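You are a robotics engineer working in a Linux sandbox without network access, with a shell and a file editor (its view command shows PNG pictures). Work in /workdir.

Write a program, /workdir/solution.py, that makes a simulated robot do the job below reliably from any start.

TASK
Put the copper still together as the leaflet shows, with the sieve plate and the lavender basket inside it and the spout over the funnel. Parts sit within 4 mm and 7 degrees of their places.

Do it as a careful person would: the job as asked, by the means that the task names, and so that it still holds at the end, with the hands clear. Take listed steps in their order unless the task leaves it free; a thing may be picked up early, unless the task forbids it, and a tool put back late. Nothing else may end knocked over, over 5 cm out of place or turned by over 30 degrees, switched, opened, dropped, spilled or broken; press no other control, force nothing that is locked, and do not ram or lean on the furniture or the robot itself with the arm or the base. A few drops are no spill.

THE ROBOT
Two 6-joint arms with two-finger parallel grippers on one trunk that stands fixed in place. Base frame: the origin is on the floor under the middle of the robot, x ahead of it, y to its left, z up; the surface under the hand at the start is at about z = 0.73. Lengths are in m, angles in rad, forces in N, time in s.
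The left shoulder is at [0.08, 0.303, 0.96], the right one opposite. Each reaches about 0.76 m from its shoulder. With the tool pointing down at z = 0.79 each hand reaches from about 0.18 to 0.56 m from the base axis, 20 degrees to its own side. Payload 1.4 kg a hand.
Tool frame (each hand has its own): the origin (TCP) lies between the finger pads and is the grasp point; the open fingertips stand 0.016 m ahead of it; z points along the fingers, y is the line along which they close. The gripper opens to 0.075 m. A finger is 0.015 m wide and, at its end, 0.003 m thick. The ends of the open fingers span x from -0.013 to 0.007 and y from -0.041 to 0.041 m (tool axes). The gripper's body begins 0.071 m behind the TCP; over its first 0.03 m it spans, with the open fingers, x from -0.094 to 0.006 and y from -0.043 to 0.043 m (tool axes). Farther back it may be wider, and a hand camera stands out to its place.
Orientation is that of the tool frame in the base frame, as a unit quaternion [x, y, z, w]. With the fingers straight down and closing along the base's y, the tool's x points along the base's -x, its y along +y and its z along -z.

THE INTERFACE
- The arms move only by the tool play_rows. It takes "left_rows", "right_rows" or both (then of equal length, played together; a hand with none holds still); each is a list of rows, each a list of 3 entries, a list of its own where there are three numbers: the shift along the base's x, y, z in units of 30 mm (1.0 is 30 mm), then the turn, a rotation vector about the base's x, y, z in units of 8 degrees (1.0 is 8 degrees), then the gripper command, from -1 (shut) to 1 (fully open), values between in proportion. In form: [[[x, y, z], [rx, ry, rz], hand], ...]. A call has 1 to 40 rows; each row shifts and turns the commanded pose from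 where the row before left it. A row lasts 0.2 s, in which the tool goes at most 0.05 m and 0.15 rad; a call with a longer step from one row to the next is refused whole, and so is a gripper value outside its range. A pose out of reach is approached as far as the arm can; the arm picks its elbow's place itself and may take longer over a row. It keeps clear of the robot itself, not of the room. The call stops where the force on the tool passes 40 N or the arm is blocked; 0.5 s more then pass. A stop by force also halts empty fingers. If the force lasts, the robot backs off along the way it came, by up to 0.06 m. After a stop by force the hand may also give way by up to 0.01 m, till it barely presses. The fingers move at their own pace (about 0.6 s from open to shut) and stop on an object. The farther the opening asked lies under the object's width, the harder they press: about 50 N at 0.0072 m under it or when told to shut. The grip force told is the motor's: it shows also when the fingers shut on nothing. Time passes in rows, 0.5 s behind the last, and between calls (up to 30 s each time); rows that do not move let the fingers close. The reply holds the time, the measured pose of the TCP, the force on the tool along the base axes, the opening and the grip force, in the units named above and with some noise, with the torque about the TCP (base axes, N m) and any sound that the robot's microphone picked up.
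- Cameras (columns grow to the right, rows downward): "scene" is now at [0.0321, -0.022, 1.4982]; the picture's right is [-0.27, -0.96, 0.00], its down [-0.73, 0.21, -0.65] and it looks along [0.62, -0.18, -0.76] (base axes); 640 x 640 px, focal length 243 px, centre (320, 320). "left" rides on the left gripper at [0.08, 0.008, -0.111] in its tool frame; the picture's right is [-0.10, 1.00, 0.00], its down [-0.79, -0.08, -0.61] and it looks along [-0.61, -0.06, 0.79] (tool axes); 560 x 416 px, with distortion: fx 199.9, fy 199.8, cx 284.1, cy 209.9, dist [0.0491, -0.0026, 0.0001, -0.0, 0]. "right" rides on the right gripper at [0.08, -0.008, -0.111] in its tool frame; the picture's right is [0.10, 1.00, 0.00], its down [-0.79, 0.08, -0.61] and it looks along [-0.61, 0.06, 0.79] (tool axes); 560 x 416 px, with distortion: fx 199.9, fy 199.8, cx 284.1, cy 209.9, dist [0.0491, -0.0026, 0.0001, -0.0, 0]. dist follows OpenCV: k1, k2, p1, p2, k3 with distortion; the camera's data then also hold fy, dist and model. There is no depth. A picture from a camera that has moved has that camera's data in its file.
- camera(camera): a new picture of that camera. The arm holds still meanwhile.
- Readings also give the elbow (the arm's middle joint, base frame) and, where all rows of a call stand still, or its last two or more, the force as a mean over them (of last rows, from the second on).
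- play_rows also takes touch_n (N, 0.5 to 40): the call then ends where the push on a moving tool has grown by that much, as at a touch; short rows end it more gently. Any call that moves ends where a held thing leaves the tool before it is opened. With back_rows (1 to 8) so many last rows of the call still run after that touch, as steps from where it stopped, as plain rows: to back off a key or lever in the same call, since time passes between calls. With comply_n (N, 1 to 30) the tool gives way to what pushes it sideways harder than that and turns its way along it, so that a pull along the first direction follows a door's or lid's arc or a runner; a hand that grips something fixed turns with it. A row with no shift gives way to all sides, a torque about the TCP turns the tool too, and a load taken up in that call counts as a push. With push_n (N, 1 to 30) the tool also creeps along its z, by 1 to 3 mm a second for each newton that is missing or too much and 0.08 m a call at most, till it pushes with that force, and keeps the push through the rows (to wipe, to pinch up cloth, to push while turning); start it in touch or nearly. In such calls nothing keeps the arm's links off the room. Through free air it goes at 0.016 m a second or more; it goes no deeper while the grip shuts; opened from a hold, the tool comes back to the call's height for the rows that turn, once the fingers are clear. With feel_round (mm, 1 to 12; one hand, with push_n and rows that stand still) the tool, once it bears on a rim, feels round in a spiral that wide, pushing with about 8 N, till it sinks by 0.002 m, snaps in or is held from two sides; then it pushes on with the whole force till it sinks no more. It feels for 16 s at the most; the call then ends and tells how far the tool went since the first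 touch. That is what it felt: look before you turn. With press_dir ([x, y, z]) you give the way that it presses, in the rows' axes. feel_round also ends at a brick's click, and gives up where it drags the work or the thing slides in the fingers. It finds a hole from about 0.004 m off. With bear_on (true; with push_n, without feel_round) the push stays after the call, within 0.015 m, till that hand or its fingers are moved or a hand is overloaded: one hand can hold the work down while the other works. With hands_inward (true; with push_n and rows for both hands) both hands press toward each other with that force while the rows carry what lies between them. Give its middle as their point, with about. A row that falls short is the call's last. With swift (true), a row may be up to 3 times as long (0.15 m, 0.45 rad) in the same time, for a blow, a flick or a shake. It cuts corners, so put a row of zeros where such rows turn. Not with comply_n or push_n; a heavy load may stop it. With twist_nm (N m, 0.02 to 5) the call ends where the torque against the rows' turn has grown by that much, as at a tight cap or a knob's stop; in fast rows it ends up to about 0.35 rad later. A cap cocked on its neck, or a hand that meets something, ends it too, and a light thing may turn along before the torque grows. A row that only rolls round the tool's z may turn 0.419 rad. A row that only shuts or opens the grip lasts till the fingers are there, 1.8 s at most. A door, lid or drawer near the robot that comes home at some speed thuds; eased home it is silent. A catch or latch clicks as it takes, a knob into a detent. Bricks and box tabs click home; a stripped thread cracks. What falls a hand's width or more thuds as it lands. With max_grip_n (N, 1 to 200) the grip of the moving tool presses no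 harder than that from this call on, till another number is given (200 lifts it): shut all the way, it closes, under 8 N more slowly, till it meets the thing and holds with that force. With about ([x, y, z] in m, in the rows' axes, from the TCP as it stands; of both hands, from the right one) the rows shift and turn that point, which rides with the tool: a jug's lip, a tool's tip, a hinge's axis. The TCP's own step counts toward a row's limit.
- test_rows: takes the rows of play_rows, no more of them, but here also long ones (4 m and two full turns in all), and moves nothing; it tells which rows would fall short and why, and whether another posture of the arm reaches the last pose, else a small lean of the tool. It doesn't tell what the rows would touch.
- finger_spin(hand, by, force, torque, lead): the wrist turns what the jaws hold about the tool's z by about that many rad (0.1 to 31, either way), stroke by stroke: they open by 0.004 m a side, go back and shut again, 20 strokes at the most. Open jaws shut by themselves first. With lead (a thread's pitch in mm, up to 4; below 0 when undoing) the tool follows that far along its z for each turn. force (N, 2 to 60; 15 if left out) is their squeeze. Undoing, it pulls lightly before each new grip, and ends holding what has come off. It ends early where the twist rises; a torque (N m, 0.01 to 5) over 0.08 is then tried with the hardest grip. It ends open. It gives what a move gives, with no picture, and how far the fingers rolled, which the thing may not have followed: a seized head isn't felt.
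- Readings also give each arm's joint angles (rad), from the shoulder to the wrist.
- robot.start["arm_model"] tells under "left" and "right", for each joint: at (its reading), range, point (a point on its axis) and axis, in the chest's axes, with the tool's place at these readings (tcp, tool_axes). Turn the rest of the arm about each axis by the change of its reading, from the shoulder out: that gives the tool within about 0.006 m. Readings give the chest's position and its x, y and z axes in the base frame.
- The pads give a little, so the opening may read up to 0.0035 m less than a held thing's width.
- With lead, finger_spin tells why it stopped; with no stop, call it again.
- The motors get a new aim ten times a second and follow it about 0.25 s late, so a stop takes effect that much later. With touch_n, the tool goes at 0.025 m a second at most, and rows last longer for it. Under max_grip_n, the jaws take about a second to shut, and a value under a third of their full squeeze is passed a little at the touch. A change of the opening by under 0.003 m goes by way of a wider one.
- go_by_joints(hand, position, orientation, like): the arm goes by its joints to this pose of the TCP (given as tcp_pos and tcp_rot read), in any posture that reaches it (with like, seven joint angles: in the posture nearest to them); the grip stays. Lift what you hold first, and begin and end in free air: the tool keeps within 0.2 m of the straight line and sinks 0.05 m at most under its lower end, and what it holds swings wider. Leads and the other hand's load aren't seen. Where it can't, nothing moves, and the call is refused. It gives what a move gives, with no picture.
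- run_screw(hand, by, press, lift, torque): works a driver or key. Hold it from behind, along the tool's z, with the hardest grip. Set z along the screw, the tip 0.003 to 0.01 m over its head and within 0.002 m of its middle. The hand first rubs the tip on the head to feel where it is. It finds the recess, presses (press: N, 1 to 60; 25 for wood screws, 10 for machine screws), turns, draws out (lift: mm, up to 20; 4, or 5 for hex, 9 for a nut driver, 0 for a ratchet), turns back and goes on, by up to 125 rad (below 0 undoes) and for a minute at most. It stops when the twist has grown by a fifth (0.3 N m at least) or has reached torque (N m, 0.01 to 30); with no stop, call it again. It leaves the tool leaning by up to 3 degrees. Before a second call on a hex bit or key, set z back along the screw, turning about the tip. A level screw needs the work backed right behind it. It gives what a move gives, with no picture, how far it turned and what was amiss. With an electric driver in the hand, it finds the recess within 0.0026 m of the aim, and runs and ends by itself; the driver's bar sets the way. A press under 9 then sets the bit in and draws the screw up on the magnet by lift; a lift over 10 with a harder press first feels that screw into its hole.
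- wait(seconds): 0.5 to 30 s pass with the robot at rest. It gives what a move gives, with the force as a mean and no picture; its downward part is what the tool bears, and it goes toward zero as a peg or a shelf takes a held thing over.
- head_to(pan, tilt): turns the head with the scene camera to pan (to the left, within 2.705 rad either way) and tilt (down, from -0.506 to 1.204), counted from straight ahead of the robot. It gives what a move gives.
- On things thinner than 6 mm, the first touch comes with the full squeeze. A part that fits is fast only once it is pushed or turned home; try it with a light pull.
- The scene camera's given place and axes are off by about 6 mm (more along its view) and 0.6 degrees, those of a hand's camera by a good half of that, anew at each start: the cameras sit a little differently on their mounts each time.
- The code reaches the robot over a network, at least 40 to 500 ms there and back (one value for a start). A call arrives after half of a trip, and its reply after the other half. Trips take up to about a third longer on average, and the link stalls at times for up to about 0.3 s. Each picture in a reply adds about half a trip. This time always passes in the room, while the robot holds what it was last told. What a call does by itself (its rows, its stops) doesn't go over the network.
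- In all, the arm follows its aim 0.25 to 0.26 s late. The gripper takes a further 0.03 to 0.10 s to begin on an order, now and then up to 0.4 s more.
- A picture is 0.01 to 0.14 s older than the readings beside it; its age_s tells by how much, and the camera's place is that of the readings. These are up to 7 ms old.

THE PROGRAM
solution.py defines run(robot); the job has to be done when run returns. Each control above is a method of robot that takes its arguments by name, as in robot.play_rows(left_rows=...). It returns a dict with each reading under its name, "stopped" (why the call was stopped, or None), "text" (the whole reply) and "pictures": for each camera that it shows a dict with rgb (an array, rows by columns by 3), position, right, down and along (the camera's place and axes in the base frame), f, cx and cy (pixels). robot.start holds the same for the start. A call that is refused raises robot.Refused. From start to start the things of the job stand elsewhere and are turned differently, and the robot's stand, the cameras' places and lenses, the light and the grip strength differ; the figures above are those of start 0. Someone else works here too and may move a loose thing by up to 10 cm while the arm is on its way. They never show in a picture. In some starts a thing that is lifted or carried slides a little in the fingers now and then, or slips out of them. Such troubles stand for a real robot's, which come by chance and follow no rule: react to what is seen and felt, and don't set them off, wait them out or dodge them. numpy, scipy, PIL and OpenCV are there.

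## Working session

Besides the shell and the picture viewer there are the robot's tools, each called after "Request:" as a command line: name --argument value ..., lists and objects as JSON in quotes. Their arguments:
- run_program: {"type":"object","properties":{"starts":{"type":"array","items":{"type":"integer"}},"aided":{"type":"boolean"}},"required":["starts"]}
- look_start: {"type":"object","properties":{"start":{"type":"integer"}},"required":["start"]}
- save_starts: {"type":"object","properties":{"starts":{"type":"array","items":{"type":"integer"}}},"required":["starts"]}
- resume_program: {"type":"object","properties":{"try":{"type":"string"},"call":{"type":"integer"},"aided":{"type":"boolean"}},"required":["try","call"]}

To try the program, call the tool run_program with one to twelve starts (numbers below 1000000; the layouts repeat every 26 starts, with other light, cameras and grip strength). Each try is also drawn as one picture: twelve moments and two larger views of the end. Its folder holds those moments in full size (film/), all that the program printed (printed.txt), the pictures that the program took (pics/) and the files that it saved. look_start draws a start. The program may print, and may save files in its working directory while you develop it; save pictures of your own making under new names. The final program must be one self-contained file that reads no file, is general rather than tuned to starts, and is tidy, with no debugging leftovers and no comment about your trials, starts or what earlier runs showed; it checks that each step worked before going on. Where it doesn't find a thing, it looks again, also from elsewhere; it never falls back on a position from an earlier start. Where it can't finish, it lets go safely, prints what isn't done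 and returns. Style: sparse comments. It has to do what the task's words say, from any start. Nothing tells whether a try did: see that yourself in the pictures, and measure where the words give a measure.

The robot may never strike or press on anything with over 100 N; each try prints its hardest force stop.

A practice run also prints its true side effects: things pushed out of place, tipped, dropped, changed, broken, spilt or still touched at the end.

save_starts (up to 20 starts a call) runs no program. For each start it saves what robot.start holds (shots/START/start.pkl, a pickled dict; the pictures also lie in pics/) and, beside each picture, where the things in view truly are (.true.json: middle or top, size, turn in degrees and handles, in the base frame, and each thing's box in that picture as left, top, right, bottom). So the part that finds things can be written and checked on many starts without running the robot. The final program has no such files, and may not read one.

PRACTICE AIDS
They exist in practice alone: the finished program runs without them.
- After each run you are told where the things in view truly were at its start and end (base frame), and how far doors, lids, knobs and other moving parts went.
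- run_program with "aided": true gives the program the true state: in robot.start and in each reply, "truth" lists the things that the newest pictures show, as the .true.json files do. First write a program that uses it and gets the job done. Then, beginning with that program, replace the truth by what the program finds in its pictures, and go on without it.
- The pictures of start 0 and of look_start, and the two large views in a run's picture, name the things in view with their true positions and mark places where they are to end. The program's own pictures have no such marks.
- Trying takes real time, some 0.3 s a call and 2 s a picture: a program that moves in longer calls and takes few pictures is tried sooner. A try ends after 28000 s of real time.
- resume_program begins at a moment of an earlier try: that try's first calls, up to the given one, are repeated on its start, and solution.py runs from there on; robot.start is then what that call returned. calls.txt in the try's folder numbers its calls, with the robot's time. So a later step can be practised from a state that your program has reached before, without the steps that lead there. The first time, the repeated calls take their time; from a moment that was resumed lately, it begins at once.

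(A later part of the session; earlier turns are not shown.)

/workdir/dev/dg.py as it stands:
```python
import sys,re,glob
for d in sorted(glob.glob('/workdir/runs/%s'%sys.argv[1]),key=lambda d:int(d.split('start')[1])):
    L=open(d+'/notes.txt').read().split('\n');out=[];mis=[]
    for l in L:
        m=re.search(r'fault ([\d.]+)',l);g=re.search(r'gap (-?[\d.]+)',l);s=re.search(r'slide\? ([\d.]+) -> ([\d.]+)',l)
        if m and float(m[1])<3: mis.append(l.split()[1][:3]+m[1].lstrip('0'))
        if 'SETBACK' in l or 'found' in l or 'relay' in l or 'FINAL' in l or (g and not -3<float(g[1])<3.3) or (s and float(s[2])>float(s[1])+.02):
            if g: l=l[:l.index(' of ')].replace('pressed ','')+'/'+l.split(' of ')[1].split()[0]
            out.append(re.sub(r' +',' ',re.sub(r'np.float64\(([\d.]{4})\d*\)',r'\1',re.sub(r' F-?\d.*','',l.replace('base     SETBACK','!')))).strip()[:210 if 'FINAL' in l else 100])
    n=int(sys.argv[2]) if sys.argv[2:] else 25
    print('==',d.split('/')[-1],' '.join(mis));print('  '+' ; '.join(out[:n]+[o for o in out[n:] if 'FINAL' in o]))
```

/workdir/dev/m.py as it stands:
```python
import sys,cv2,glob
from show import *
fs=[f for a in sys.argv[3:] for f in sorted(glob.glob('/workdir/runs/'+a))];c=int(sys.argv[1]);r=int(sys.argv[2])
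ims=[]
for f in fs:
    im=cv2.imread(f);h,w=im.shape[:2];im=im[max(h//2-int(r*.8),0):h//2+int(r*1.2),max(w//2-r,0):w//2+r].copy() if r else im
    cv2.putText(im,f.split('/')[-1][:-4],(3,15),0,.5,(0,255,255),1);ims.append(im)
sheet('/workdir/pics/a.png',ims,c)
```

Request:
run_program --starts '[0,1,3,8,9,12,13,14]' --aided true

```text
start 0: the program ran to its end; ended at 1674 s after 783 calls; force stops 0; side effects: none; picture: runs/019_start0/film.png
truly, at the start (base frame, m): still base middle [0.547, -0.224, 0.741], turned -89.0 degrees; spirit burner middle [0.412, -0.117, 0.746], turned -32.0 degrees; stove ring middle [0.446, 0.219, 0.754], turned -94.0 degrees; copper boiler middle [0.575, 0.1, 0.773], turned -95.0 degrees; sieve plate middle [0.398, -0.047, 0.751], turned 150.0 degrees; copper column middle [0.469, 0.005, 0.764], turned -95.0 degrees; lavender basket middle [0.371, -0.203, 0.749], turned -60.0 degrees; onion helmet middle [0.566, -0.004, 0.766], turned -95.0 degrees; square pillar middle [0.37, -0.443, 0.773], turned -87.0 degrees; blue receiving flask middle [0.343, -0.655, 0.754], turned -134.0 degrees; porcelain funnel middle [0.654, -0.378, 0.745], turned 126.0 degrees; cooling bucket middle [0.518, -0.496, 0.781], turned -166.0 degrees; cooling coil middle [0.465, -0.638, 0.769], turned 104.0 degrees; swan neck middle [0.591, -0.499, 0.782], turned -87.0 degrees; thermometer middle [0.348, -0.301, 0.745], turned -158.0 degrees; boiler board middle [0.479, 0.056, 0.736], turned -95.0 degrees
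truly, at the end (base frame, m): still base middle [0.548, -0.223, 0.741], turned -89.0 degrees; spirit burner middle [0.547, -0.139, 0.762], turned 67.0 degrees; stove ring middle [0.548, -0.138, 0.77], turned -154.0 degrees; copper boiler middle [0.548, -0.138, 0.823], turned -120.0 degrees; sieve plate middle [0.548, -0.138, 0.855], turned -177.0 degrees; copper column middle [0.549, -0.138, 0.876], turned -112.0 degrees; onion helmet middle [0.549, -0.138, 0.922], turned -115.0 degrees; square pillar middle [0.548, -0.258, 0.773], turned -89.0 degrees; blue receiving flask middle [0.549, -0.321, 0.764], turned -88.0 degrees; porcelain funnel middle [0.551, -0.32, 0.791], turned 157.0 degrees; cooling bucket middle [0.549, -0.276, 0.837], turned -90.0 degrees; cooling coil middle [0.548, -0.259, 0.855], turned -179.0 degrees; swan neck middle [0.549, -0.198, 0.93], turned -90.0 degrees; thermometer middle [0.549, -0.139, 0.978], turned -89.0 degrees; cooler board middle [0.479, -0.506, 0.766], turned -87.0 degrees; boiler board middle [0.478, 0.056, 0.736], turned -95.0 degrees
not done: ['thermometer'] {'flask': 1, 'doubt thermometer': 6, 'pillar': 2, 'doubt flask': 1, 'burner': 1, 'funnel': 1, 'stove': 1, 'bucket': 5, 'recover': 2.4, 'boiler': 1, 'coil': 2, 'sieve': 1, 'column': 1, 'basket': 2, 'doubt basket': 1, 'helmet': 1, 'swan': 1, 'thermometer': 10}
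calls 783 real 2002 cpu 246 mem 360

start 1: the program ran to its end; ended at 1563 s after 726 calls; force stops 0; side effects: none; picture: runs/019_start1/film.png
truly, at the start (base frame, m): still base middle [0.498, -0.313, 0.741], turned -91.0 degrees; spirit burner middle [0.45, 0.12, 0.746], turned 97.0 degrees; stove ring middle [0.53, 0.113, 0.754], turned 12.0 degrees; copper boiler middle [0.596, 0.015, 0.773], turned -90.0 degrees; sieve plate middle [0.417, 0.042, 0.755], turned 102.0 degrees; copper column middle [0.499, -0.089, 0.764], turned -90.0 degrees; lavender basket middle [0.381, 0.113, 0.749], turned 75.0 degrees; onion helmet middle [0.329, -0.217, 0.758], turned 23.0 degrees; square pillar middle [0.375, -0.556, 0.773], turned -92.0 degrees; blue receiving flask middle [0.487, -0.597, 0.77], turned -144.0 degrees; porcelain funnel middle [0.373, -0.616, 0.749], turned -92.0 degrees; cooling bucket middle [0.474, -0.706, 0.781], turned -69.0 degrees; cooling coil middle [0.378, -0.341, 0.769], turned 124.0 degrees; swan neck middle [0.589, -0.632, 0.782], turned -92.0 degrees; thermometer middle [0.382, -0.479, 0.745], turned 15.0 degrees; boiler board middle [0.504, -0.037, 0.736], turned -90.0 degrees
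truly, at the end (base frame, m): still base middle [0.498, -0.313, 0.741], turned -91.0 degrees; spirit burner middle [0.5, -0.228, 0.762], turned 14.0 degrees; stove ring middle [0.501, -0.228, 0.77], turned -20.0 degrees; copper boiler middle [0.502, -0.228, 0.823], turned -100.0 degrees; sieve plate middle [0.502, -0.228, 0.855], turned 85.0 degrees; copper column middle [0.503, -0.229, 0.876], turned -103.0 degrees; lavender basket middle [0.503, -0.229, 0.893], turned 175.0 degrees; onion helmet middle [0.502, -0.229, 0.922], turned 18.0 degrees; square pillar middle [0.498, -0.348, 0.773], turned -91.0 degrees; blue receiving flask middle [0.496, -0.41, 0.764], turned -112.0 degrees; porcelain funnel middle [0.495, -0.41, 0.791], turned -62.0 degrees; cooling bucket middle [0.497, -0.367, 0.837], turned -91.0 degrees; cooling coil middle [0.499, -0.349, 0.855], turned 122.0 degrees; swan neck middle [0.501, -0.288, 0.93], turned -92.0 degrees; thermometer middle [0.503, -0.229, 0.977], turned 55.0 degrees
not done: [] {'flask': 1, 'doubt pillar': 1, 'pillar': 2, 'burner': 3, 'recover': 0.3, 'doubt burner': 1, 'funnel': 1, 'stove': 1, 'bucket': 1, 'boiler': 1, 'coil': 1, 'sieve': 1, 'column': 1, 'basket': 2, 'helmet': 1, 'swan': 1, 'thermometer': 2, 'doubt funnel': 1, 'doubt thermometer': 1}
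calls 726 real 1922 cpu 249 mem 345

start 3: the program ran to its end; ended at 1630 s after 900 calls; force stops 0; side effects: none; picture: runs/019_start3/film.png
truly, at the start (base frame, m): still base middle [0.455, -0.068, 0.741], turned -5.0 degrees; spirit burner middle [0.611, 0.26, 0.745], turned -83.0 degrees; stove ring middle [0.308, 0.45, 0.754], turned -176.0 degrees; copper boiler middle [0.639, 0.45, 0.765], turned -94.0 degrees; sieve plate middle [0.346, 0.069, 0.743], turned 0.0 degrees; copper column middle [0.274, 0.12, 0.756], turned 60.0 degrees; lavender basket middle [0.6, 0.05, 0.749], turned -150.0 degrees; onion helmet middle [0.556, 0.122, 0.758], turned -171.0 degrees; square pillar middle [0.33, -0.19, 0.773], turned -90.0 degrees; blue receiving flask middle [0.627, -0.27, 0.747], turned -94.0 degrees; porcelain funnel middle [0.33, -0.25, 0.749], turned -90.0 degrees; cooling bucket middle [0.449, -0.305, 0.781], turned -112.0 degrees; cooling coil middle [0.304, -0.394, 0.775], turned 9.0 degrees; swan neck middle [0.547, -0.26, 0.782], turned -90.0 degrees; thermometer middle [0.37, -0.413, 0.745], turned 150.0 degrees; cooler board middle [0.435, -0.26, 0.766], turned -90.0 degrees
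truly, at the end (base frame, m): still base middle [0.455, -0.068, 0.741], turned -5.0 degrees; spirit burner middle [0.37, -0.06, 0.762], turned 172.0 degrees; stove ring middle [0.37, -0.061, 0.77], turned 103.0 degrees; copper boiler middle [0.37, -0.062, 0.823], turned -160.0 degrees; copper column middle [0.371, -0.061, 0.876], turned -129.0 degrees; onion helmet middle [0.371, -0.062, 0.922], turned 151.0 degrees; square pillar middle [0.49, -0.07, 0.773], turned -95.0 degrees; blue receiving flask middle [0.552, -0.077, 0.764], turned -136.0 degrees; porcelain funnel middle [0.551, -0.077, 0.791], turned -79.0 degrees; cooling bucket middle [0.509, -0.072, 0.837], turned -5.0 degrees; cooling coil middle [0.491, -0.07, 0.855], turned 128.0 degrees; swan neck middle [0.43, -0.065, 0.93], turned -4.0 degrees; thermometer middle [0.371, -0.06, 0.978], turned 108.0 degrees; boiler board middle [0.435, 0.31, 0.736], turned -90.0 degrees; cooler board middle [0.435, -0.26, 0.766], turned -90.0 degrees
not done: [] {'flask': 2, 'pillar': 3, 'burner': 3, 'funnel': 1, 'stove': 1, 'bucket': 1, 'boiler': 1, 'coil': 1, 'sieve': 2, 'recover': 0.6, 'doubt boiler': 1, 'column': 1, 'basket': 2, 'helmet': 1, 'swan': 1, 'thermometer': 2, 'doubt thermometer': 2, 'doubt funnel': 1}
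calls 900 real 2081 cpu 330 mem 366

start 8: the program ran to its end; ended at 1211 s after 653 calls; force stops 0; side effects: none; picture: runs/019_start8/film.png
truly, at the start (base frame, m): still base middle [0.541, -0.326, 0.741], turned 76.0 degrees; spirit burner middle [0.41, -0.039, 0.758], turned -66.0 degrees; stove ring middle [0.559, 0.098, 0.754], turned -74.0 degrees; copper boiler middle [0.577, 0.012, 0.773], turned -90.0 degrees; sieve plate middle [0.348, -0.024, 0.755], turned 99.0 degrees; copper column middle [0.715, 0.044, 0.756], turned 95.0 degrees; lavender basket middle [0.44, 0.094, 0.749], turned 76.0 degrees; onion helmet middle [0.354, -0.192, 0.758], turned -74.0 degrees; square pillar middle [0.38, -0.54, 0.773], turned -90.0 degrees; blue receiving flask middle [0.388, -0.297, 0.754], turned -38.0 degrees; porcelain funnel middle [0.324, -0.481, 0.745], turned 27.0 degrees; cooling bucket middle [0.459, -0.645, 0.781], turned -173.0 degrees; cooling coil middle [0.36, -0.408, 0.769], turned -157.0 degrees; swan neck middle [0.597, -0.609, 0.782], turned -90.0 degrees; thermometer middle [0.483, -0.726, 0.745], turned -60.0 degrees; cooler board middle [0.485, -0.61, 0.766], turned -90.0 degrees
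truly, at the end (base frame, m): still base middle [0.542, -0.326, 0.741], turned 76.0 degrees; stove ring middle [0.522, -0.41, 0.77], turned -128.0 degrees; copper boiler middle [0.522, -0.41, 0.823], turned -133.0 degrees; copper column middle [0.523, -0.411, 0.876], turned 17.0 degrees; lavender basket middle [0.523, -0.411, 0.893], turned -107.0 degrees; onion helmet middle [0.524, -0.411, 0.922], turned -56.0 degrees; square pillar middle [0.55, -0.292, 0.773], turned -104.0 degrees; blue receiving flask middle [0.566, -0.231, 0.764], turned -28.0 degrees; porcelain funnel middle [0.566, -0.23, 0.791], turned 66.0 degrees; cooling bucket middle [0.555, -0.274, 0.837], turned 77.0 degrees; cooling coil middle [0.551, -0.291, 0.855], turned -140.0 degrees; swan neck middle [0.597, -0.609, 0.782], turned -90.0 degrees; thermometer middle [0.483, -0.726, 0.745], turned -60.0 degrees
not done: ['swan', 'thermometer'] {'flask': 1, 'pillar': 1, 'burner': 1, 'funnel': 1, 'stove': 1, 'bucket': 2, 'boiler': 1, 'coil': 1, 'sieve': 1, 'column': 2, 'basket': 2, 'helmet': 1, 'swan': 10, 'recover': 2.6999999999999997, 'doubt swan': 9}
calls 653 real 1772 cpu 385 mem 355

start 9: the program ran to its end; ended at 1522 s after 727 calls; force stops 0; side effects: none; picture: runs/019_start9/film.png
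truly, at the start (base frame, m): still base middle [0.388, -0.035, 0.741], turned -27.0 degrees; spirit burner middle [0.314, 0.401, 0.742], turned -160.0 degrees; stove ring middle [0.349, 0.231, 0.766], turned -85.0 degrees; copper boiler middle [0.477, 0.312, 0.773], turned -90.0 degrees; sieve plate middle [0.52, 0.149, 0.751], turned 155.0 degrees; copper column middle [0.517, 0.402, 0.756], turned 73.0 degrees; lavender basket middle [0.489, 0.228, 0.761], turned 114.0 degrees; onion helmet middle [0.44, 0.139, 0.76], turned -37.0 degrees; square pillar middle [0.28, -0.24, 0.773], turned -90.0 degrees; blue receiving flask middle [0.366, -0.224, 0.77], turned -87.0 degrees; porcelain funnel middle [0.353, -0.458, 0.745], turned -39.0 degrees; cooling bucket middle [0.289, -0.335, 0.781], turned -7.0 degrees; cooling coil middle [0.417, -0.341, 0.785], turned 12.0 degrees; swan neck middle [0.497, -0.31, 0.782], turned -90.0 degrees; thermometer middle [0.46, -0.433, 0.745], turned 16.0 degrees; cooler board middle [0.385, -0.31, 0.766], turned -90.0 degrees
truly, at the end (base frame, m): still base middle [0.388, -0.035, 0.741], turned -27.0 degrees; spirit burner middle [0.312, 0.004, 0.762], turned 54.0 degrees; stove ring middle [0.312, 0.004, 0.77], turned -127.0 degrees; copper boiler middle [0.312, 0.003, 0.823], turned -142.0 degrees; copper column middle [0.312, 0.003, 0.876], turned 4.0 degrees; onion helmet middle [0.312, 0.002, 0.922], turned -27.0 degrees; square pillar middle [0.42, -0.05, 0.773], turned -27.0 degrees; blue receiving flask middle [0.475, -0.078, 0.764], turned -74.0 degrees; porcelain funnel middle [0.475, -0.077, 0.791], turned 19.0 degrees; cooling bucket middle [0.436, -0.058, 0.837], turned -26.0 degrees; cooling coil middle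 [0.419, -0.05, 0.855], turned 54.0 degrees; swan neck middle [0.365, -0.023, 0.93], turned -26.0 degrees; thermometer middle [0.312, 0.003, 0.977], turned 146.0 degrees; boiler board middle [0.385, 0.26, 0.736], turned -90.0 degrees; cooler board middle [0.385, -0.31, 0.766], turned -90.0 degrees
not done: [] {'flask': 1, 'pillar': 1, 'burner': 3, 'funnel': 1, 'stove': 1, 'bucket': 1, 'boiler': 1, 'coil': 1, 'sieve': 1, 'column': 1, 'basket': 1, 'helmet': 1, 'swan': 1, 'thermometer': 3, 'doubt funnel': 3, 'doubt thermometer': 3}
calls 727 real 1843 cpu 282 mem 336

start 12: the program ran to its end; ended at 1377 s after 650 calls; force stops 0; side effects: none; picture: runs/019_start12/film.png
truly, at the start (base frame, m): still base middle [0.517, -0.292, 0.741], turned -94.0 degrees; spirit burner middle [0.363, 0.065, 0.758], turned -2.0 degrees; stove ring middle [0.516, 0.13, 0.761], turned -5.0 degrees; copper boiler middle [0.416, 0.162, 0.765], turned -77.0 degrees; sieve plate middle [0.338, -0.065, 0.755], turned -34.0 degrees; copper column middle [0.305, 0.165, 0.756], turned -150.0 degrees; lavender basket middle [0.52, 0.053, 0.759], turned 89.0 degrees; onion helmet middle [0.343, -0.217, 0.758], turned 117.0 degrees; square pillar middle [0.33, -0.49, 0.773], turned -90.0 degrees; blue receiving flask middle [0.292, -0.315, 0.754], turned 16.0 degrees; porcelain funnel middle [0.604, -0.658, 0.745], turned 82.0 degrees; cooling bucket middle [0.474, -0.718, 0.751], turned 20.0 degrees; cooling coil middle [0.353, -0.419, 0.769], turned -113.0 degrees; swan neck middle [0.547, -0.559, 0.782], turned -90.0 degrees; thermometer middle [0.278, -0.421, 0.745], turned 47.0 degrees; cooler board middle [0.435, -0.56, 0.766], turned -90.0 degrees
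truly, at the end (base frame, m): still base middle [0.517, -0.292, 0.741], turned -94.0 degrees; spirit burner middle [0.523, -0.206, 0.766], turned -40.0 degrees; stove ring middle [0.525, -0.207, 0.77], turned -46.0 degrees; copper boiler middle [0.416, 0.162, 0.765], turned -77.0 degrees; sieve plate middle [0.338, -0.065, 0.755], turned -34.0 degrees; copper column middle [0.305, 0.165, 0.756], turned -150.0 degrees; lavender basket middle [0.52, 0.053, 0.759], turned 89.0 degrees; onion helmet middle [0.343, -0.217, 0.758], turned 117.0 degrees; square pillar middle [0.515, -0.327, 0.773], turned -93.0 degrees; blue receiving flask middle [0.511, -0.389, 0.764], turned 71.0 degrees; porcelain funnel middle [0.512, -0.39, 0.791], turned 98.0 degrees; cooling bucket middle [0.474, -0.718, 0.751], turned 20.0 degrees; cooling coil middle [0.353, -0.419, 0.769], turned -113.0 degrees; swan neck middle [0.551, -0.558, 0.782], turned -93.0 degrees; thermometer middle [0.278, -0.421, 0.745], turned 47.0 degrees; cooler board middle [0.44, -0.554, 0.766], turned -93.0 degrees
not done: ['burner', 'bucket', 'boiler', 'coil', 'sieve', 'column', 'basket', 'helmet', 'swan', 'thermometer'] {'flask': 1, 'pillar': 3, 'doubt swan': 1, 'burner': 10, 'recover': 1.5, 'funnel': 1, 'doubt burner': 3, 'stove': 1}
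calls 650 real 1684 cpu 242 mem 353

start 13: the program ran to its end; ended at 1588 s after 799 calls; force stops 0; side effects: none; picture: runs/019_start13/film.png
truly, at the start (base frame, m): still base middle [0.45, -0.02, 0.741], turned 162.0 degrees; spirit burner middle [0.387, 0.263, 0.758], turned 173.0 degrees; stove ring middle [0.404, 0.475, 0.754], turned 55.0 degrees; copper boiler middle [0.527, 0.362, 0.773], turned -90.0 degrees; sieve plate middle [0.567, 0.14, 0.743], turned -66.0 degrees; copper column middle [0.299, 0.156, 0.756], turned 98.0 degrees; lavender basket middle [0.482, 0.161, 0.749], turned -128.0 degrees; onion helmet middle [0.512, 0.472, 0.758], turned -175.0 degrees; square pillar middle [0.33, -0.19, 0.773], turned -90.0 degrees; blue receiving flask middle [0.626, -0.238, 0.747], turned -95.0 degrees; porcelain funnel middle [0.33, -0.25, 0.749], turned -90.0 degrees; cooling bucket middle [0.483, -0.423, 0.751], turned 22.0 degrees; cooling coil middle [0.483, -0.192, 0.785], turned 153.0 degrees; swan neck middle [0.547, -0.26, 0.782], turned -90.0 degrees; thermometer middle [0.341, -0.385, 0.745], turned 7.0 degrees; boiler board middle [0.435, 0.31, 0.736], turned -90.0 degrees
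truly, at the end (base frame, m): still base middle [0.45, -0.02, 0.741], turned 162.0 degrees; stove ring middle [0.531, -0.048, 0.77], turned 5.0 degrees; copper boiler middle [0.531, -0.048, 0.823], turned -158.0 degrees; copper column middle [0.531, -0.048, 0.876], turned 64.0 degrees; lavender basket middle [0.531, -0.049, 0.893], turned -151.0 degrees; onion helmet middle [0.531, -0.047, 0.922], turned 60.0 degrees; square pillar middle [0.417, -0.009, 0.773], turned -18.0 degrees; blue receiving flask middle [0.357, 0.011, 0.764], turned 150.0 degrees; porcelain funnel middle [0.358, 0.012, 0.791], turned -57.0 degrees; cooling bucket middle [0.4, -0.003, 0.837], turned 162.0 degrees; cooling coil middle [0.417, -0.008, 0.855], turned 179.0 degrees; swan neck middle [0.475, -0.027, 0.93], turned 161.0 degrees; thermometer middle [0.532, -0.046, 0.977], turned 108.0 degrees; boiler board middle [0.435, 0.31, 0.736], turned -90.0 degrees; cooler board middle [0.435, -0.26, 0.766], turned -90.0 degrees
not done: [] {'flask': 2, 'recover': 1.5, 'doubt flask': 1, 'pillar': 1, 'burner': 2, 'funnel': 1, 'stove': 4, 'doubt base': 4, 'doubt helmet': 1, 'helmet': 2, 'doubt pillar': 1, 'bucket': 2, 'boiler': 5, 'doubt bucket': 1, 'coil': 1, 'sieve': 1, 'doubt coil': 1, 'column': 1, 'basket': 1, 'swan': 1, 'thermometer': 1, 'doubt funnel': 1, 'doubt thermometer': 1}
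calls 799 real 1936 cpu 326 mem 333

start 14: the program ran to its end; ended at 1535 s after 765 calls; force stops 0; side effects: st thermometer is still touched; picture: runs/019_start14/film.png
truly, at the start (base frame, m): still base middle [0.312, 0.033, 0.741], turned 56.0 degrees; spirit burner middle [0.316, 0.334, 0.758], turned 4.0 degrees; stove ring middle [0.291, 0.41, 0.766], turned 94.0 degrees; copper boiler middle [0.587, 0.422, 0.765], turned -170.0 degrees; sieve plate middle [0.387, 0.366, 0.754], turned -145.0 degrees; copper column middle [0.306, 0.262, 0.764], turned -89.0 degrees; lavender basket middle [0.423, 0.262, 0.761], turned -108.0 degrees; square pillar middle [0.25, -0.185, 0.773], turned -90.0 degrees; blue receiving flask middle [0.494, -0.055, 0.754], turned 36.0 degrees; porcelain funnel middle [0.319, -0.41, 0.745], turned -68.0 degrees; cooling bucket middle [0.35, -0.224, 0.781], turned -163.0 degrees; cooling coil middle [0.373, -0.42, 0.755], turned 178.0 degrees; swan neck middle [0.467, -0.257, 0.782], turned -90.0 degrees; thermometer middle [0.204, -0.2, 0.745], turned -124.0 degrees; boiler board middle [0.31, 0.314, 0.736], turned -89.0 degrees; cooler board middle [0.355, -0.256, 0.766], turned -90.0 degrees
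truly, at the end (base frame, m): still base middle [0.312, 0.033, 0.741], turned 56.0 degrees; spirit burner middle [0.263, -0.037, 0.762], turned -73.0 degrees; stove ring middle [0.264, -0.037, 0.77], turned 0.0 degrees; copper boiler middle [0.263, -0.038, 0.823], turned 114.0 degrees; copper column middle [0.263, -0.038, 0.876], turned -147.0 degrees; onion helmet middle [0.263, -0.037, 0.922], turned -52.0 degrees; square pillar middle [0.331, 0.062, 0.773], turned 56.0 degrees; blue receiving flask middle [0.366, 0.115, 0.764], turned 62.0 degrees; porcelain funnel middle [0.367, 0.116, 0.791], turned -43.0 degrees; cooling bucket middle [0.341, 0.077, 0.837], turned 57.0 degrees; cooling coil middle [0.332, 0.063, 0.855], turned -13.0 degrees; swan neck middle [0.297, 0.013, 0.93], turned 55.0 degrees; boiler board middle [0.31, 0.314, 0.736], turned -89.0 degrees; cooler board middle [0.355, -0.256, 0.766], turned -90.0 degrees
not done: ['thermometer'] {'flask': 1, 'doubt boiler': 2, 'doubt burner': 1, 'doubt stove': 1, 'doubt helmet': 1, 'pillar': 1, 'burner': 2, 'funnel': 1, 'stove': 1, 'bucket': 1, 'boiler': 1, 'coil': 4, 'recover': 1.2, 'sieve': 1, 'column': 1, 'basket': 1, 'helmet': 1, 'doubt coil': 1, 'swan': 1, 'thermometer': 10, 'doubt thermometer': 2}
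calls 765 real 1961 cpu 319 mem 339
```

```bash
cd /workdir; python dev/dg.py '019*' 30
```

```text
== 019_start0 fla.17 pil.32 fla.24 bur.28 fun.55 sto.25 buc.55 boi.40 coi.86 coi.38 coi.30 sie.46 col.20 bas.76 bas.48 hel.43 swa.50
  91 pillar gap 9.7/12.0 ; 98 pillar gap 12.5/12.0 ; 110 pillar gap 11.7/12.0 ; 118 pillar gap 10.9/12.0 ; 129 pillar gap 11.2/12.0 ; 138 pillar gap 11.4/12.0 ; 146 pillar gap 13.3/12.0 ; 157 pillar gap 13.1/11.2 ; 164 pillar found {'pillar': (0.73, 0.73, 0.5)} ; 323 ! the right arm: stopped in row 10 (right hand): the held thing left the tool; the commanded pos ; 324 ! the bucket slipped out of the fingers ; 331 bucket found {'bucket': (0.45, 0.52, 0.5)} ; 337 bucket found {'bucket': (0.61, 0.64, 0.56)} ; 617 ! no way to take the basket ; 687 swan gap 8.4/9.0 ; 742 thermometer found {'thermometer': (0.46, 0.45, 0.38)} ; 742 ! no way to take the thermometer ; 746 thermometer found {'thermometer': (0.46, 0.48, 0.44)} ; 746 ! no way to take the thermometer ; 749 thermometer found {'thermometer': (0.47, 0.32, 0.44)} ; 749 ! no way to take the thermometer ; 752 thermometer found {'thermometer': (0.47, 0.31, 0.44)} ; 752 ! no way to take the thermometer ; 755 thermometer found {'thermometer': (0.50, 0.52, 0.5)} ; 755 ! no way to take the thermometer ; 758 thermometer found {'thermometer': (0.46, 0.46, 0.44)} ; 764 thermometer found {'thermometer': (0.44, 0.44, 0.44)} ; 770 thermometer found {'thermometer': (0.43, 0.45, 0.44)} ; 776 thermometer found {} ; 782 thermometer found {'thermometer': (0.41, 0.42, 0.38)} ; 999 FINAL fl1.2 pi0.6 bu1.1 fu1.3 st1.5 bu0.5 bo1.5 co1.9 si1.5 co2.5 ba2.5 he2.5 sw1.6 th2.7t6
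== 019_start1 fla.22 pil.90 pil.42 pil.42 bur.24 fun.31 sto.27 buc.37 boi.49 coi.62 sie.30 col.55 bas.72 bas.82 bas.69 hel.40 swa.58 the.91 the.80 the.56 fun.28 the.52
  95 pillar gap 15.6/12.1 ; 149 burner plan left c16.6 lean 10 10 relay t0 ; 154 ! the burner is not where it was ; 160 burner found {'burner': (0.57, 0.57, 0.56)} ; 160 burner plan left c17.5 lean 10 10 relay t0 ; 999 FINAL fl0.3 pi0.6 bu0.5 fu1.3 st1.5 bu0.5 bo2.5 co2.4 si2.5 co3.7 ba3.7 he2.7 sw2.7 th3.8
== 019_start3 fla.31 pil.18 bur.13 fun.31 sto.20 buc.26 boi.48 coi.34 boi.40 sie.26 col.27 bas.75 bas.68 bas.56 hel.59 swa.30 the.28 fun.27 the.47
  31 flask plan right c21.4 lean 24 20 relay t90 ; 122 pillar gap 11.4/12.1 ; 131 pillar gap 12.0/12.1 ; 140 pillar gap 11.6/12.1 ; 150 pillar gap 11.6/12.1 ; 160 pillar gap 11.2/12.1 ; 172 pillar gap 11.1/12.1 ; 181 pillar gap 12.0/12.1 ; 185 pillar slide? 0.60 -> 0.67 [ 4.6 0.2 -1.6 0.1 -2.9 -0.1] ; 250 pillar gap 14.3/12.1 ; 261 pillar gap 12.2/12.1 ; 272 pillar gap 11.9/12.1 ; 280 pillar gap 11.6/12.1 ; 289 pillar gap 12.4/12.1 ; 293 pillar slide? 0.58 -> 0.68 [ 7.5 -0.9 -0.2 -0.6 -5. 0. ] ; 303 pillar gap 9.1/11.8 ; 310 pillar found {'pillar': (0.66, 0.65, 0.56)} ; 345 burner plan left c21.4 lean 24 20 relay t0 ; 352 burner found {'burner': (0.54, 0.55, 0.5)} ; 352 burner plan left c21.8 lean 29 30 relay t90 ; 622 ! the seat of the sieve has moved ; 839 ! the thermometer is not where it was ; 845 thermometer found {'thermometer': (0.55, 0.55, 0.5)} ; 999 FINAL fl0.7 pi1.1 bu0.7 fu0.8 st0.5 bu1.0 bo1.4 co2.2 si0.5 co0.8 ba1.7 he1.6 sw1.0 th0.9
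== 019_start8 fla.31 pil.63 bur.48 fun.53 sto.23 buc.30 boi.31 coi.57 sie.51 col.49 bas.75 bas.72 bas.33 hel.55
  90 pillar gap 11.0/12.0 ; 101 pillar gap 10.3/12.0 ; 110 pillar gap 12.2/12.0 ; 119 pillar gap 11.9/12.0 ; 242 bucket plan right c9.7 lean 30 30 relay t0 ; 300 bucket gap 6.4/10.0 ; 427 column plan left c14.1 lean 60 60 relay t0 ; 616 ! no way to take the swan ; 620 ! no way to take the swan ; 624 ! no way to take the swan ; 628 ! no way to take the swan ; 632 ! no way to take the swan ; 636 ! no way to take the swan ; 640 ! no way to take the swan ; 644 ! no way to take the swan ; 648 ! no way to take the swan ; 652 ! no way to take the swan ; 999 FINAL fl1.0 pi0.5 bu0.7 fu2.0 st1.6 bu0.1 bo1.6 co1.9 si2.6 co3.0 ba3.0 he3.6 sw304.1y-166z-148 th395.7z-233
== 019_start9 fla.24 pil.35 bur.76 fun.31 sto.23 buc.55 boi.18 coi.39 sie.39 col.16 bas.38 hel.41 swa.30 the.61 fun.36 the1.15 the.88 the.71 fun.36 the1.20 the.91 the.64 fun.38 the.93
  99 burner plan left c25.8 lean 13 30 relay t90 ; 129 burner plan right c17.9 lean 21 50 relay t20 ; 692 thermometer gap 13.5/13.5 ; 999 FINAL fl1.2 pi1.2 bu0.5 fu2.1 st0.5 bu1.3 bo0.6 co1.8 si1.8 co0.6 ba1.6 he1.6 sw0.7 th1.2
== 019_start12 fla.16 pil.31 bur1.96 bur1.04 fun.47 bur.77 sto.23 bur1.20
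  89 pillar gap 11.7/12.1 ; 98 pillar gap 11.6/12.1 ; 108 pillar gap 11.4/12.1 ; 117 pillar gap 11.7/12.1 ; 127 pillar gap 11.9/12.1 ; 138 pillar gap 11.3/12.1 ; 146 pillar gap 11.9/12.1 ; 150 pillar slide? 0.41 -> 0.55 [11.3 0.4 -3.9 0.1 -8.1 -0.3] ; 169 pillar found {'pillar': (0.57, 0.57, 0.56)} ; 196 pillar gap 12.1/12.1 ; 206 pillar gap 11.7/12.1 ; 217 pillar gap 11.3/12.1 ; 225 pillar gap 11.6/12.1 ; 235 pillar gap 11.8/12.1 ; 245 pillar gap 11.6/12.1 ; 256 pillar gap 13.9/12.1 ; 260 pillar slide? 0.54 -> 0.63 [ 8. 0.8 -0.8 0.5 -5.2 0.2] ; 330 ! the burner slipped out of the fingers ; 337 burner found {'burner': (0.47, 0.46, 0.47)} ; 369 burner gap 3.3/6.1 ; 378 burner gap 5.3/6.1 ; 389 burner gap 5.5/6.1 ; 397 burner gap 6.1/6.1 ; 406 burner gap 5.8/6.1 ; 417 burner gap 5.6/6.1 ; 425 burner gap 6.0/6.1 ; 445 burner found {'burner': (0.53, 0.53, 0.5)} ; 536 ! no way to take the burner ; 542 burner found {} ; 548 burner found {} ; 999 FINAL fl0.8 pi0.4 bu4.2t22z4 fu2.2 st2.1 bu384.4t90y114z-86 bo388.7z-58 co204.3z-84 si253.8z-100 co447.7z-120 ba292.7t8z-134 he243.7z-164 sw328.7z-148 th400.0z-233
== 019_start13 fla.32 pil.18 bur.19 fun.28 sto.36 pil.42 buc.31 boi.43 buc.27 coi.44 sie.52 coi.71 col.23 bas.50 hel.26 swa.27 the.30 fun.42 the.73
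  31 flask plan right c16.3 lean 21 20 relay t90 ; 37 ! the flask is not where it was ; 43 flask found {'flask': (0.69, 0.69, 0.5)} ; 113 burner plan left c16.5 lean 0 0 relay t0 ; 229 ! the left arm: stopped in row 11 (left hand): the held thing left the tool; the commanded pose  ; 230 ! the stove slipped out of the fingers ; 237 stove found {} ; 257 stove found {'stove': (0.59, 0.60, 0.56)} ; 270 helmet plan left c8.4 lean 10 10 relay t0 ; 340 bucket plan right c12.5 lean 21 21 relay t90 ; 401 bucket gap 9.2/10.0 ; 466 ! the left arm: stopped in row 6 (left hand): the held thing left the tool; the commanded pose i ; 467 ! the boiler slipped out of the fingers ; 474 boiler found {'boiler': (0.59, 0.59, 0.56)} ; 999 FINAL fl1.3 pi0.3 bu1.2 fu2.0 st1.7 bu1.0 bo1.7 co1.9 si3.0 co1.7 ba2.7 he0.8 sw1.3 th1.6
== 019_start14 fla.32 pil.26 bur.71 bur.30 bur.44 fun.53 sto.15 buc.41 boi.16 coi.39 sie.38 col.29 bas.35 hel.46 coi.48 swa.58
  112 pillar gap 14.4/12.0 ; 291 bucket slide? 0.49 -> 0.52 [-0.1 -0.1 1.5 -1.2 -1.1 0. ] ; 302 bucket gap 10.6/10.0 ; 354 coil plan right c11.4 lean 3 2 relay t92 ; 403 ! the coil slipped out of the fingers ; 410 coil found {'coil': (0.58, 0.58, 0.5)} ; 448 coil slide? 0.41 -> 0.45 [ 1.1 -6. -5.7 -4.9 -0.9 0. ] ; 581 helmet slide? 0.52 -> 0.59 [ 1.5 -0. -1.8 0.3 -3.5 0.4] ; 663 thermometer slide? 0.46 -> 0.50 [ 4.3 -9.2 -1.4 -18.8 -8.8 0.3] ; 677 thermometer gap -6.1/13.5 ; 685 thermometer found {'thermometer': (0.41, 0.41, 0.38)} ; 692 thermometer found {'thermometer': (0.40, 0.39, 0.38)} ; 699 thermometer found {} ; 705 thermometer found {} ; 726 thermometer found {} ; 726 ! not found: thermometer ; 732 thermometer found {'thermometer': (0.46, 0.41, 0.44)} ; 732 ! no way to take the thermometer ; 738 thermometer found {'thermometer': (0.40, 0.37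, 0.38)} ; 738 ! no way to take the thermometer ; 744 thermometer found {'thermometer': (0.33, 0.43, 0.38)} ; 751 thermometer found {} ; 757 thermometer found {'thermometer': (0.30, 0.39, 0.38)} ; 764 thermometer found {} ; 999 FINAL fl1.6 pi0.6 bu1.5 fu2.7 st0.7 bu1.0 bo1.6 co1.8 si1.6 co1.6 ba1.6 he1.5 sw1.4 th953.0t69z-922
```

```bash
cd /workdir; grep pillar runs/019_start12/notes.txt | sed -n 1,36p | cut -c1-140 | sed 's/pillar  //; s/ F[-0-9 ]*w18//'; python dev/m.py 4 130 '019_start12/v0[6-9]*pillar*' '019_start12/v1[45]*pillar*'
```

```text
 63  plan right c2.7 lean 10 10 True
 65  inspect   F0 -0 1 w36 | pill 0.70/60 base 0.68/129 | abs t0 b-t 0.2 -0.5 0.8 t0.0
 65  fault 70.10
 67  hover     e-0.9 -0.1 39.4 r1.7 F1 -1 -1 w36 | pill 0.63/79 base 0.74/212 | abs t0 b-t 0.3 -0.4 0.5 t0.0 LOW swan 0.27/30
 73  at grasp  e-0.1 0.3 4.4 r0.6 F-0 -1 1 w36 | pill 0.61/96 base 0.75/214 | abs t0 b-t 0.6 -0.4 0.5 t0.1
 75  shut 17.4 of 18.0 e-0.9 -0.3 -0.8 r0.2
 77  lifted    F0 0 0 w17 | pill 0.60/93 base 0.75/225 | abs t1 b-t 0.8 0.0 0.9 t1.2
 79  over      e0.3 -6.2 38.9 r0.9 F-2 -0 -0 w17 | pill 0.70/75 base 0.74/350 | true -3 -41 70 t1 b-t 0.1 0.5 0.9 t0.9
 81  near      e0.6 -1.3 33.8 r0.4 F-1 -0 1 w17 | pill 0.70/75 base 0.74/346 | true -3 -36 66 t0 b-t 0.5 0.0 -0.2 t0.4
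 85  near      e0.3 0.6 20.6 r0.3 F0 0 0 w17 | pill 0.74/75 base 0.73/344 | true -3 -34 53 t0 b-t 0.2 -0.3 -0.3 t0.3
 87  aligned   e-0.7 2.3 13.4 r0.4 F-1 0 0 w17
 89  pressed gap 11.7 of 12.1 11.9/2.2 11.7/3.9 F0 1 4 w17
 90  down      e-4.6 2.2 12.0 r2.8 F0 1 4 w17 | pill 0.78/66 base 0.74/338 | true -4 -33 44 t0 b-t -1.7 0.1 -0.0 t2.7
 92  near      e-4.3 1.3 18.0 r1.9 F1 0 -1 w17 | pill 0.73/78 base 0.76/342 | true -4 -34 50 t1 b-t -2.0 0.3 0.0 t1.9
 93  near      e-4.3 1.3 18.0 r2.0 F1 0 -1 w17 | pill 0.71/79 base 0.76/337 | true -4 -34 50 t1 b-t -1.9 0.3 -0.0 t2.0
 95  aligned   e0.1 0.2 15.7 r0.7 F0 -0 -0 w17
 98  pressed gap 11.6 of 12.1 13.0/0.4 11.8/1.7 11.6/3.1 F1 1 3 w17
 99  down      e-1.4 -0.3 11.6 r1.0 F1 1 3 w17 | pill 0.77/71 base 0.75/344 | true 0 -35 44 t3 b-t -3.6 -0.2 -0.4 t1.0
101  slide? 0.66 -> 0.64 [ 7.7 -0.2 -0.5 -0.2 -5.9 -0. ] F-2 0 0 w17
101  near      e-2.8 -0.6 22.9 r1.5 F-2 0 0 w17 | pill 0.66/80 base 0.76/343 | true -1 -36 55 t4 b-t -3.7 0.5 -0.0 t1.5
102  near      e-3.0 -0.6 22.9 r1.7 F-2 0 0 w17 | pill 0.65/81 base 0.76/343 | true -1 -36 55 t4 b-t -3.8 0.5 -0.0 t1.6
105  aligned   e0.1 -0.9 14.8 r0.7 F0 0 0 w17
108  pressed gap 11.4 of 12.1 13.0/-0.0 12.0/2.7 11.4/4.7 F0 1 4 w17
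109  down      e1.2 -1.0 11.8 r0.6 F0 1 4 w17 | pill 0.76/74 base 0.75/338 | true 2 -36 44 t6 b-t -4.0 0.1 -0.1 t0.4
111  near      e-5.7 -0.7 19.8 r1.3 F0 0 -1 w17 | pill 0.72/83 base 0.76/340 | true -4 -36 51 t4 b-t -3.7 0.5 0.9 t1.3
112  near      e-5.6 -0.7 19.8 r1.4 F0 0 -1 w17 | pill 0.71/83 base 0.75/334 | true -4 -36 52 t4 b-t -3.7 0.4 -0.2 t1.3
115  aligned   e2.2 -0.4 15.1 r0.3 F1 -0 0 w17
117  pressed gap 11.7 of 12.1 12.0/1.0 11.7/3.3 F2 0 4 w17
118  down      e0.9 -0.1 12.0 r0.5 F2 0 4 w17 | pill 0.75/75 base 0.76/344 | true 2 -35 44 t6 b-t -4.3 0.1 0.1 t0.5
120  near      e-6.0 0.2 20.9 r1.5 F-0 0 -1 w17 | pill 0.71/83 base 0.76/345 | true -3 -34 53 t5 b-t -4.9 -0.7 -0.0 t1.5
121  near      e-6.1 0.4 21.0 r1.7 F-0 0 -1 w17 | pill 0.67/106 base 0.76/340 | true -3 -34 53 t5 b-t -4.9 -0.6 0.1 t1.7
125  aligned   e1.1 0.2 14.6 r0.4 F0 0 -0 w17
127  pressed gap 11.9 of 12.1 11.9/1.2 11.9/4.2 F1 -1 3 w17
128  down      e1.5 -0.1 12.1 r0.3 F1 -1 3 w17 | pill 0.74/75 base 0.76/343 | true 3 -35 44 t6 b-t -4.6 0.1 0.1 t0.3
130  near      e-5.2 0.4 19.2 r0.9 F1 -1 1 w17 | pill 0.70/83 base 0.77/345 | true -3 -34 51 t5 b-t -4.5 -0.4 0.3 t0.9
131  near      e-5.1 0.5 19.1 r0.9 F1 -1 1 w17 | pill 0.66/106 base 0.77/339 | true -3 -34 51 t5 b-t -4.4 -0.4 0.2 t0.9
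```

View /workdir/pics/a.png

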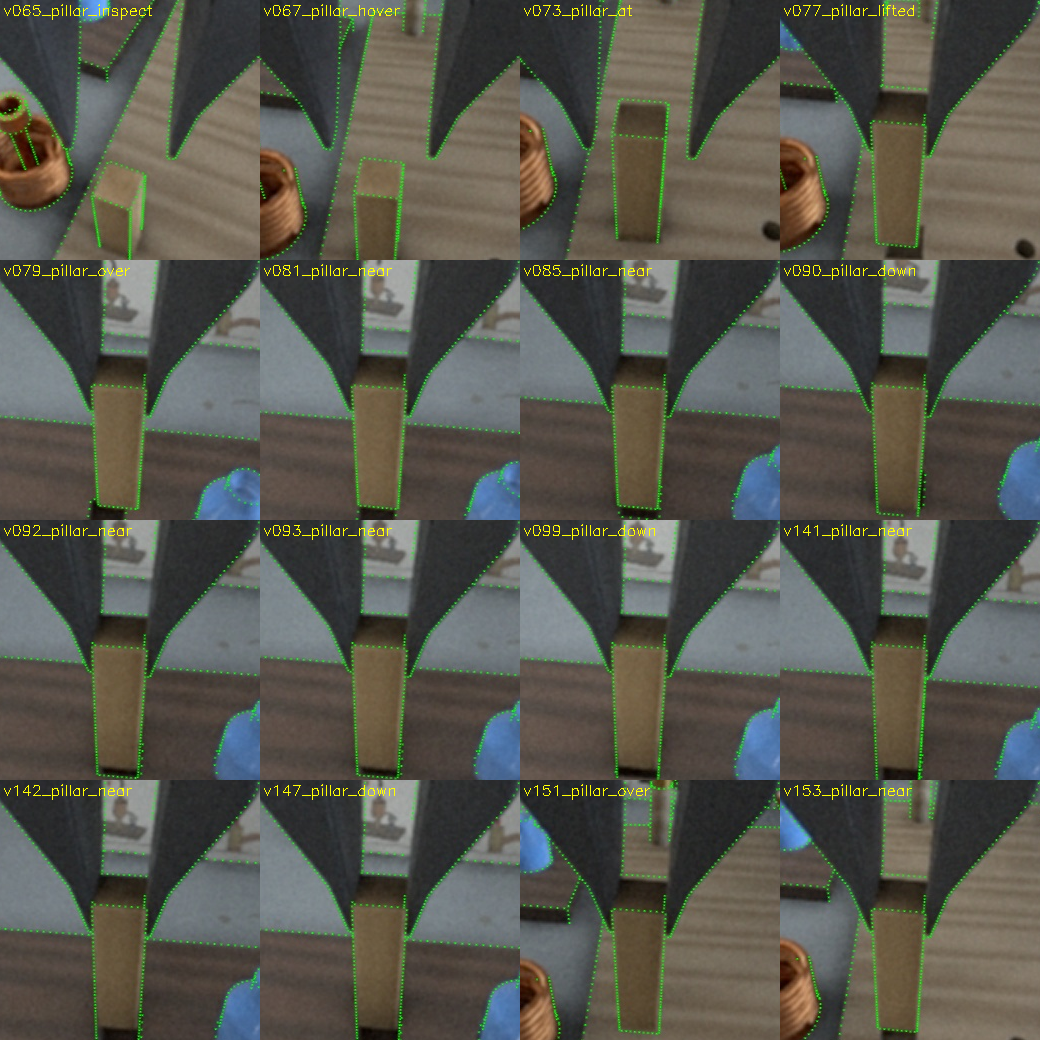

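```bash
cd /workdir; for s in 14 0; do grep thermom runs/019_start$s/notes.txt | grep -v "LOW thermo" | awk '$1>600' | head -19 | cut -c1-175 | sed 's/thermometer//; s/ F[-0-9 ]*w[0-9]*//'; done; python dev/m.py 6 85 '019_start14/v6[4-8]*thermo*' '019_start0/v7[0-3]*thermo*'
```

```text
645  plan right c6.7 lean 20 20 True
647  inspect   | ther 0.80/52 swan 0.41/15 | abs t0 b-t -1.5 -4.0 0.4 t0.4
647  fault 82.96
649  hover     e0.6 -0.3 31.6 r1.3 | ther 0.71/85 | abs t0 b-t -1.8 -4.1 0.4 t0.4
654  at grasp  e-0.6 0.4 5.0 r0.3 | ther 0.67/97 | abs t0 b-t -1.8 -4.1 0.4 t0.4
657  shut 24.8 of 26.0 e-0.3 -0.8 -1.4 r0.5
659  lifted    | ther 0.60/86 | abs t1 b-t -1.4 -3.8 0.1 t1.6
661  over      e3.3 -3.7 37.0 r4.5 | ther 0.53/86 swan 0.54/100 | true -32 -51 86 t1 b-t 0.6 -0.4 -1.6 t4.5 LOW boiler 0.33/52
663  slide? 0.46 -> 0.50 [  4.3  -9.2  -1.4 -18.8  -8.8   0.3]
664  near      e2.3 -8.9 32.5 r23.1 | ther 0.56/86 swan 0.60/80 | true -37 -47 83 t6 b-t 2.8 -5.2 -4.2 t23.1 LOW boiler 0.30/51
668  slide? 0.43 -> 0.42 [-5.1 10.9 -0.3 20.3  9.6 -0.2]
668  near      e0.4 -0.3 23.8 r9.9 | ther 0.43/85 swan 0.66/66 | true -37 -42 76 t19 b-t 2.4 -4.7 -5.0 t9.9
670  aligned   e-0.8 0.1 13.6 r5.5
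677  pressed gap -6.1 of 13.5 12.8/1.4 8.8/0.7 5.4/1.3 2.6/1.3 -0.4/0.8 -4.7/0.5 -6.1/1.0
678  down      e0.3 2.2 -5.5 r1.3 | ther 0.51/85 swan 0.40/72 | true -37 -41 47 t27 b-t 2.9 -5.4 -4.9 t1.3
681  left      | ther 0.09/86 swan 0.63/63 | abs t69 b-t 175.7 -167.7 922.1 t4.8 LOW boiler 0.24/56
683  inspect   | ther 0.12/69 swan 0.62/153 | abs t69 b-t 175.7 -167.7 921.7 t4.4
685  inspect   | ther 0.03/73 swan 0.58/97 | abs t69 b-t 175.7 -167.8 921.4 t4.3 LOW coil 0.25/31
685  found {'thermometer': (np.float64(0.41249632182272944), np.float64(0.4174374058141493), 0.38)}
704  plan right c7.6 lean 40 40 True
706  inspect   | ther 0.67/67 swan 0.78/33 | abs t0 b-t 4.8 1.0 0.4 t0.8
706  fault 99.98
708  hover     e-1.5 -0.4 35.1 r0.7 | ther 0.63/102 swan 0.68/36 | abs t0 b-t 4.4 0.9 0.4 t0.7
713  at grasp  e0.9 0.6 5.8 r0.4 | ther 0.69/106 swan 0.53/30 | abs t0 b-t 4.4 1.0 0.4 t0.7
716  shut 24.6 of 26.0 e-0.6 0.1 -2.0 r0.2
718  lifted    | ther 0.63/89 swan 0.62/32 | abs t0 b-t 4.8 0.0 -0.3 t1.5
720  over      e2.3 -3.2 40.7 r1.1 | ther 0.66/90 swan 0.75/163 | true 4 57 88 t2 b-t -0.9 -0.6 -0.1 t1.1
722  near      e0.9 0.6 28.2 r0.9 | ther 0.59/90 swan 0.75/173 | true 3 61 75 t2 b-t -1.3 -0.6 0.4 t0.9
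725  near      e0.1 0.4 22.3 r0.5 | ther 0.58/90 swan 0.75/182 | true 3 61 70 t1 b-t -2.3 -0.8 -0.5 t0.5
727  aligned   e-0.2 0.1 16.9 r0.2
734  pressed gap -0.2 of 13.5 13.3/0.2 11.4/0.0 7.2/-0.1 1.4/0.5 -0.2/0.0 0.0/0.4 -0.2/1.7
735  down      e-0.6 0.1 -0.3 r1.2 | ther 0.59/72 swan 0.61/208 | true 2 59 47 t1 b-t -0.1 0.6 -0.3 t1.2
738  left      | ther 0.33/83 swan 0.47/149 | true 0 59 48 t6 b-t 3.1 3.0 -1.5 t9.3
740  inspect   | ther 0.20/50 swan 0.43/109 | true 0 59 48 t6 b-t 2.8 2.9 -1.5 t9.7
742  inspect   | ther 0.43/67 swan 0.54/162 | true 0 59 48 t6 b-t 2.4 2.7 -1.3 t9.4
742  found {'thermometer': (np.float64(0.4600754226010281), np.float64(0.4557045152305985), 0.38)}
742  fault 83.90
742 base     SETBACK no way to take the 
```

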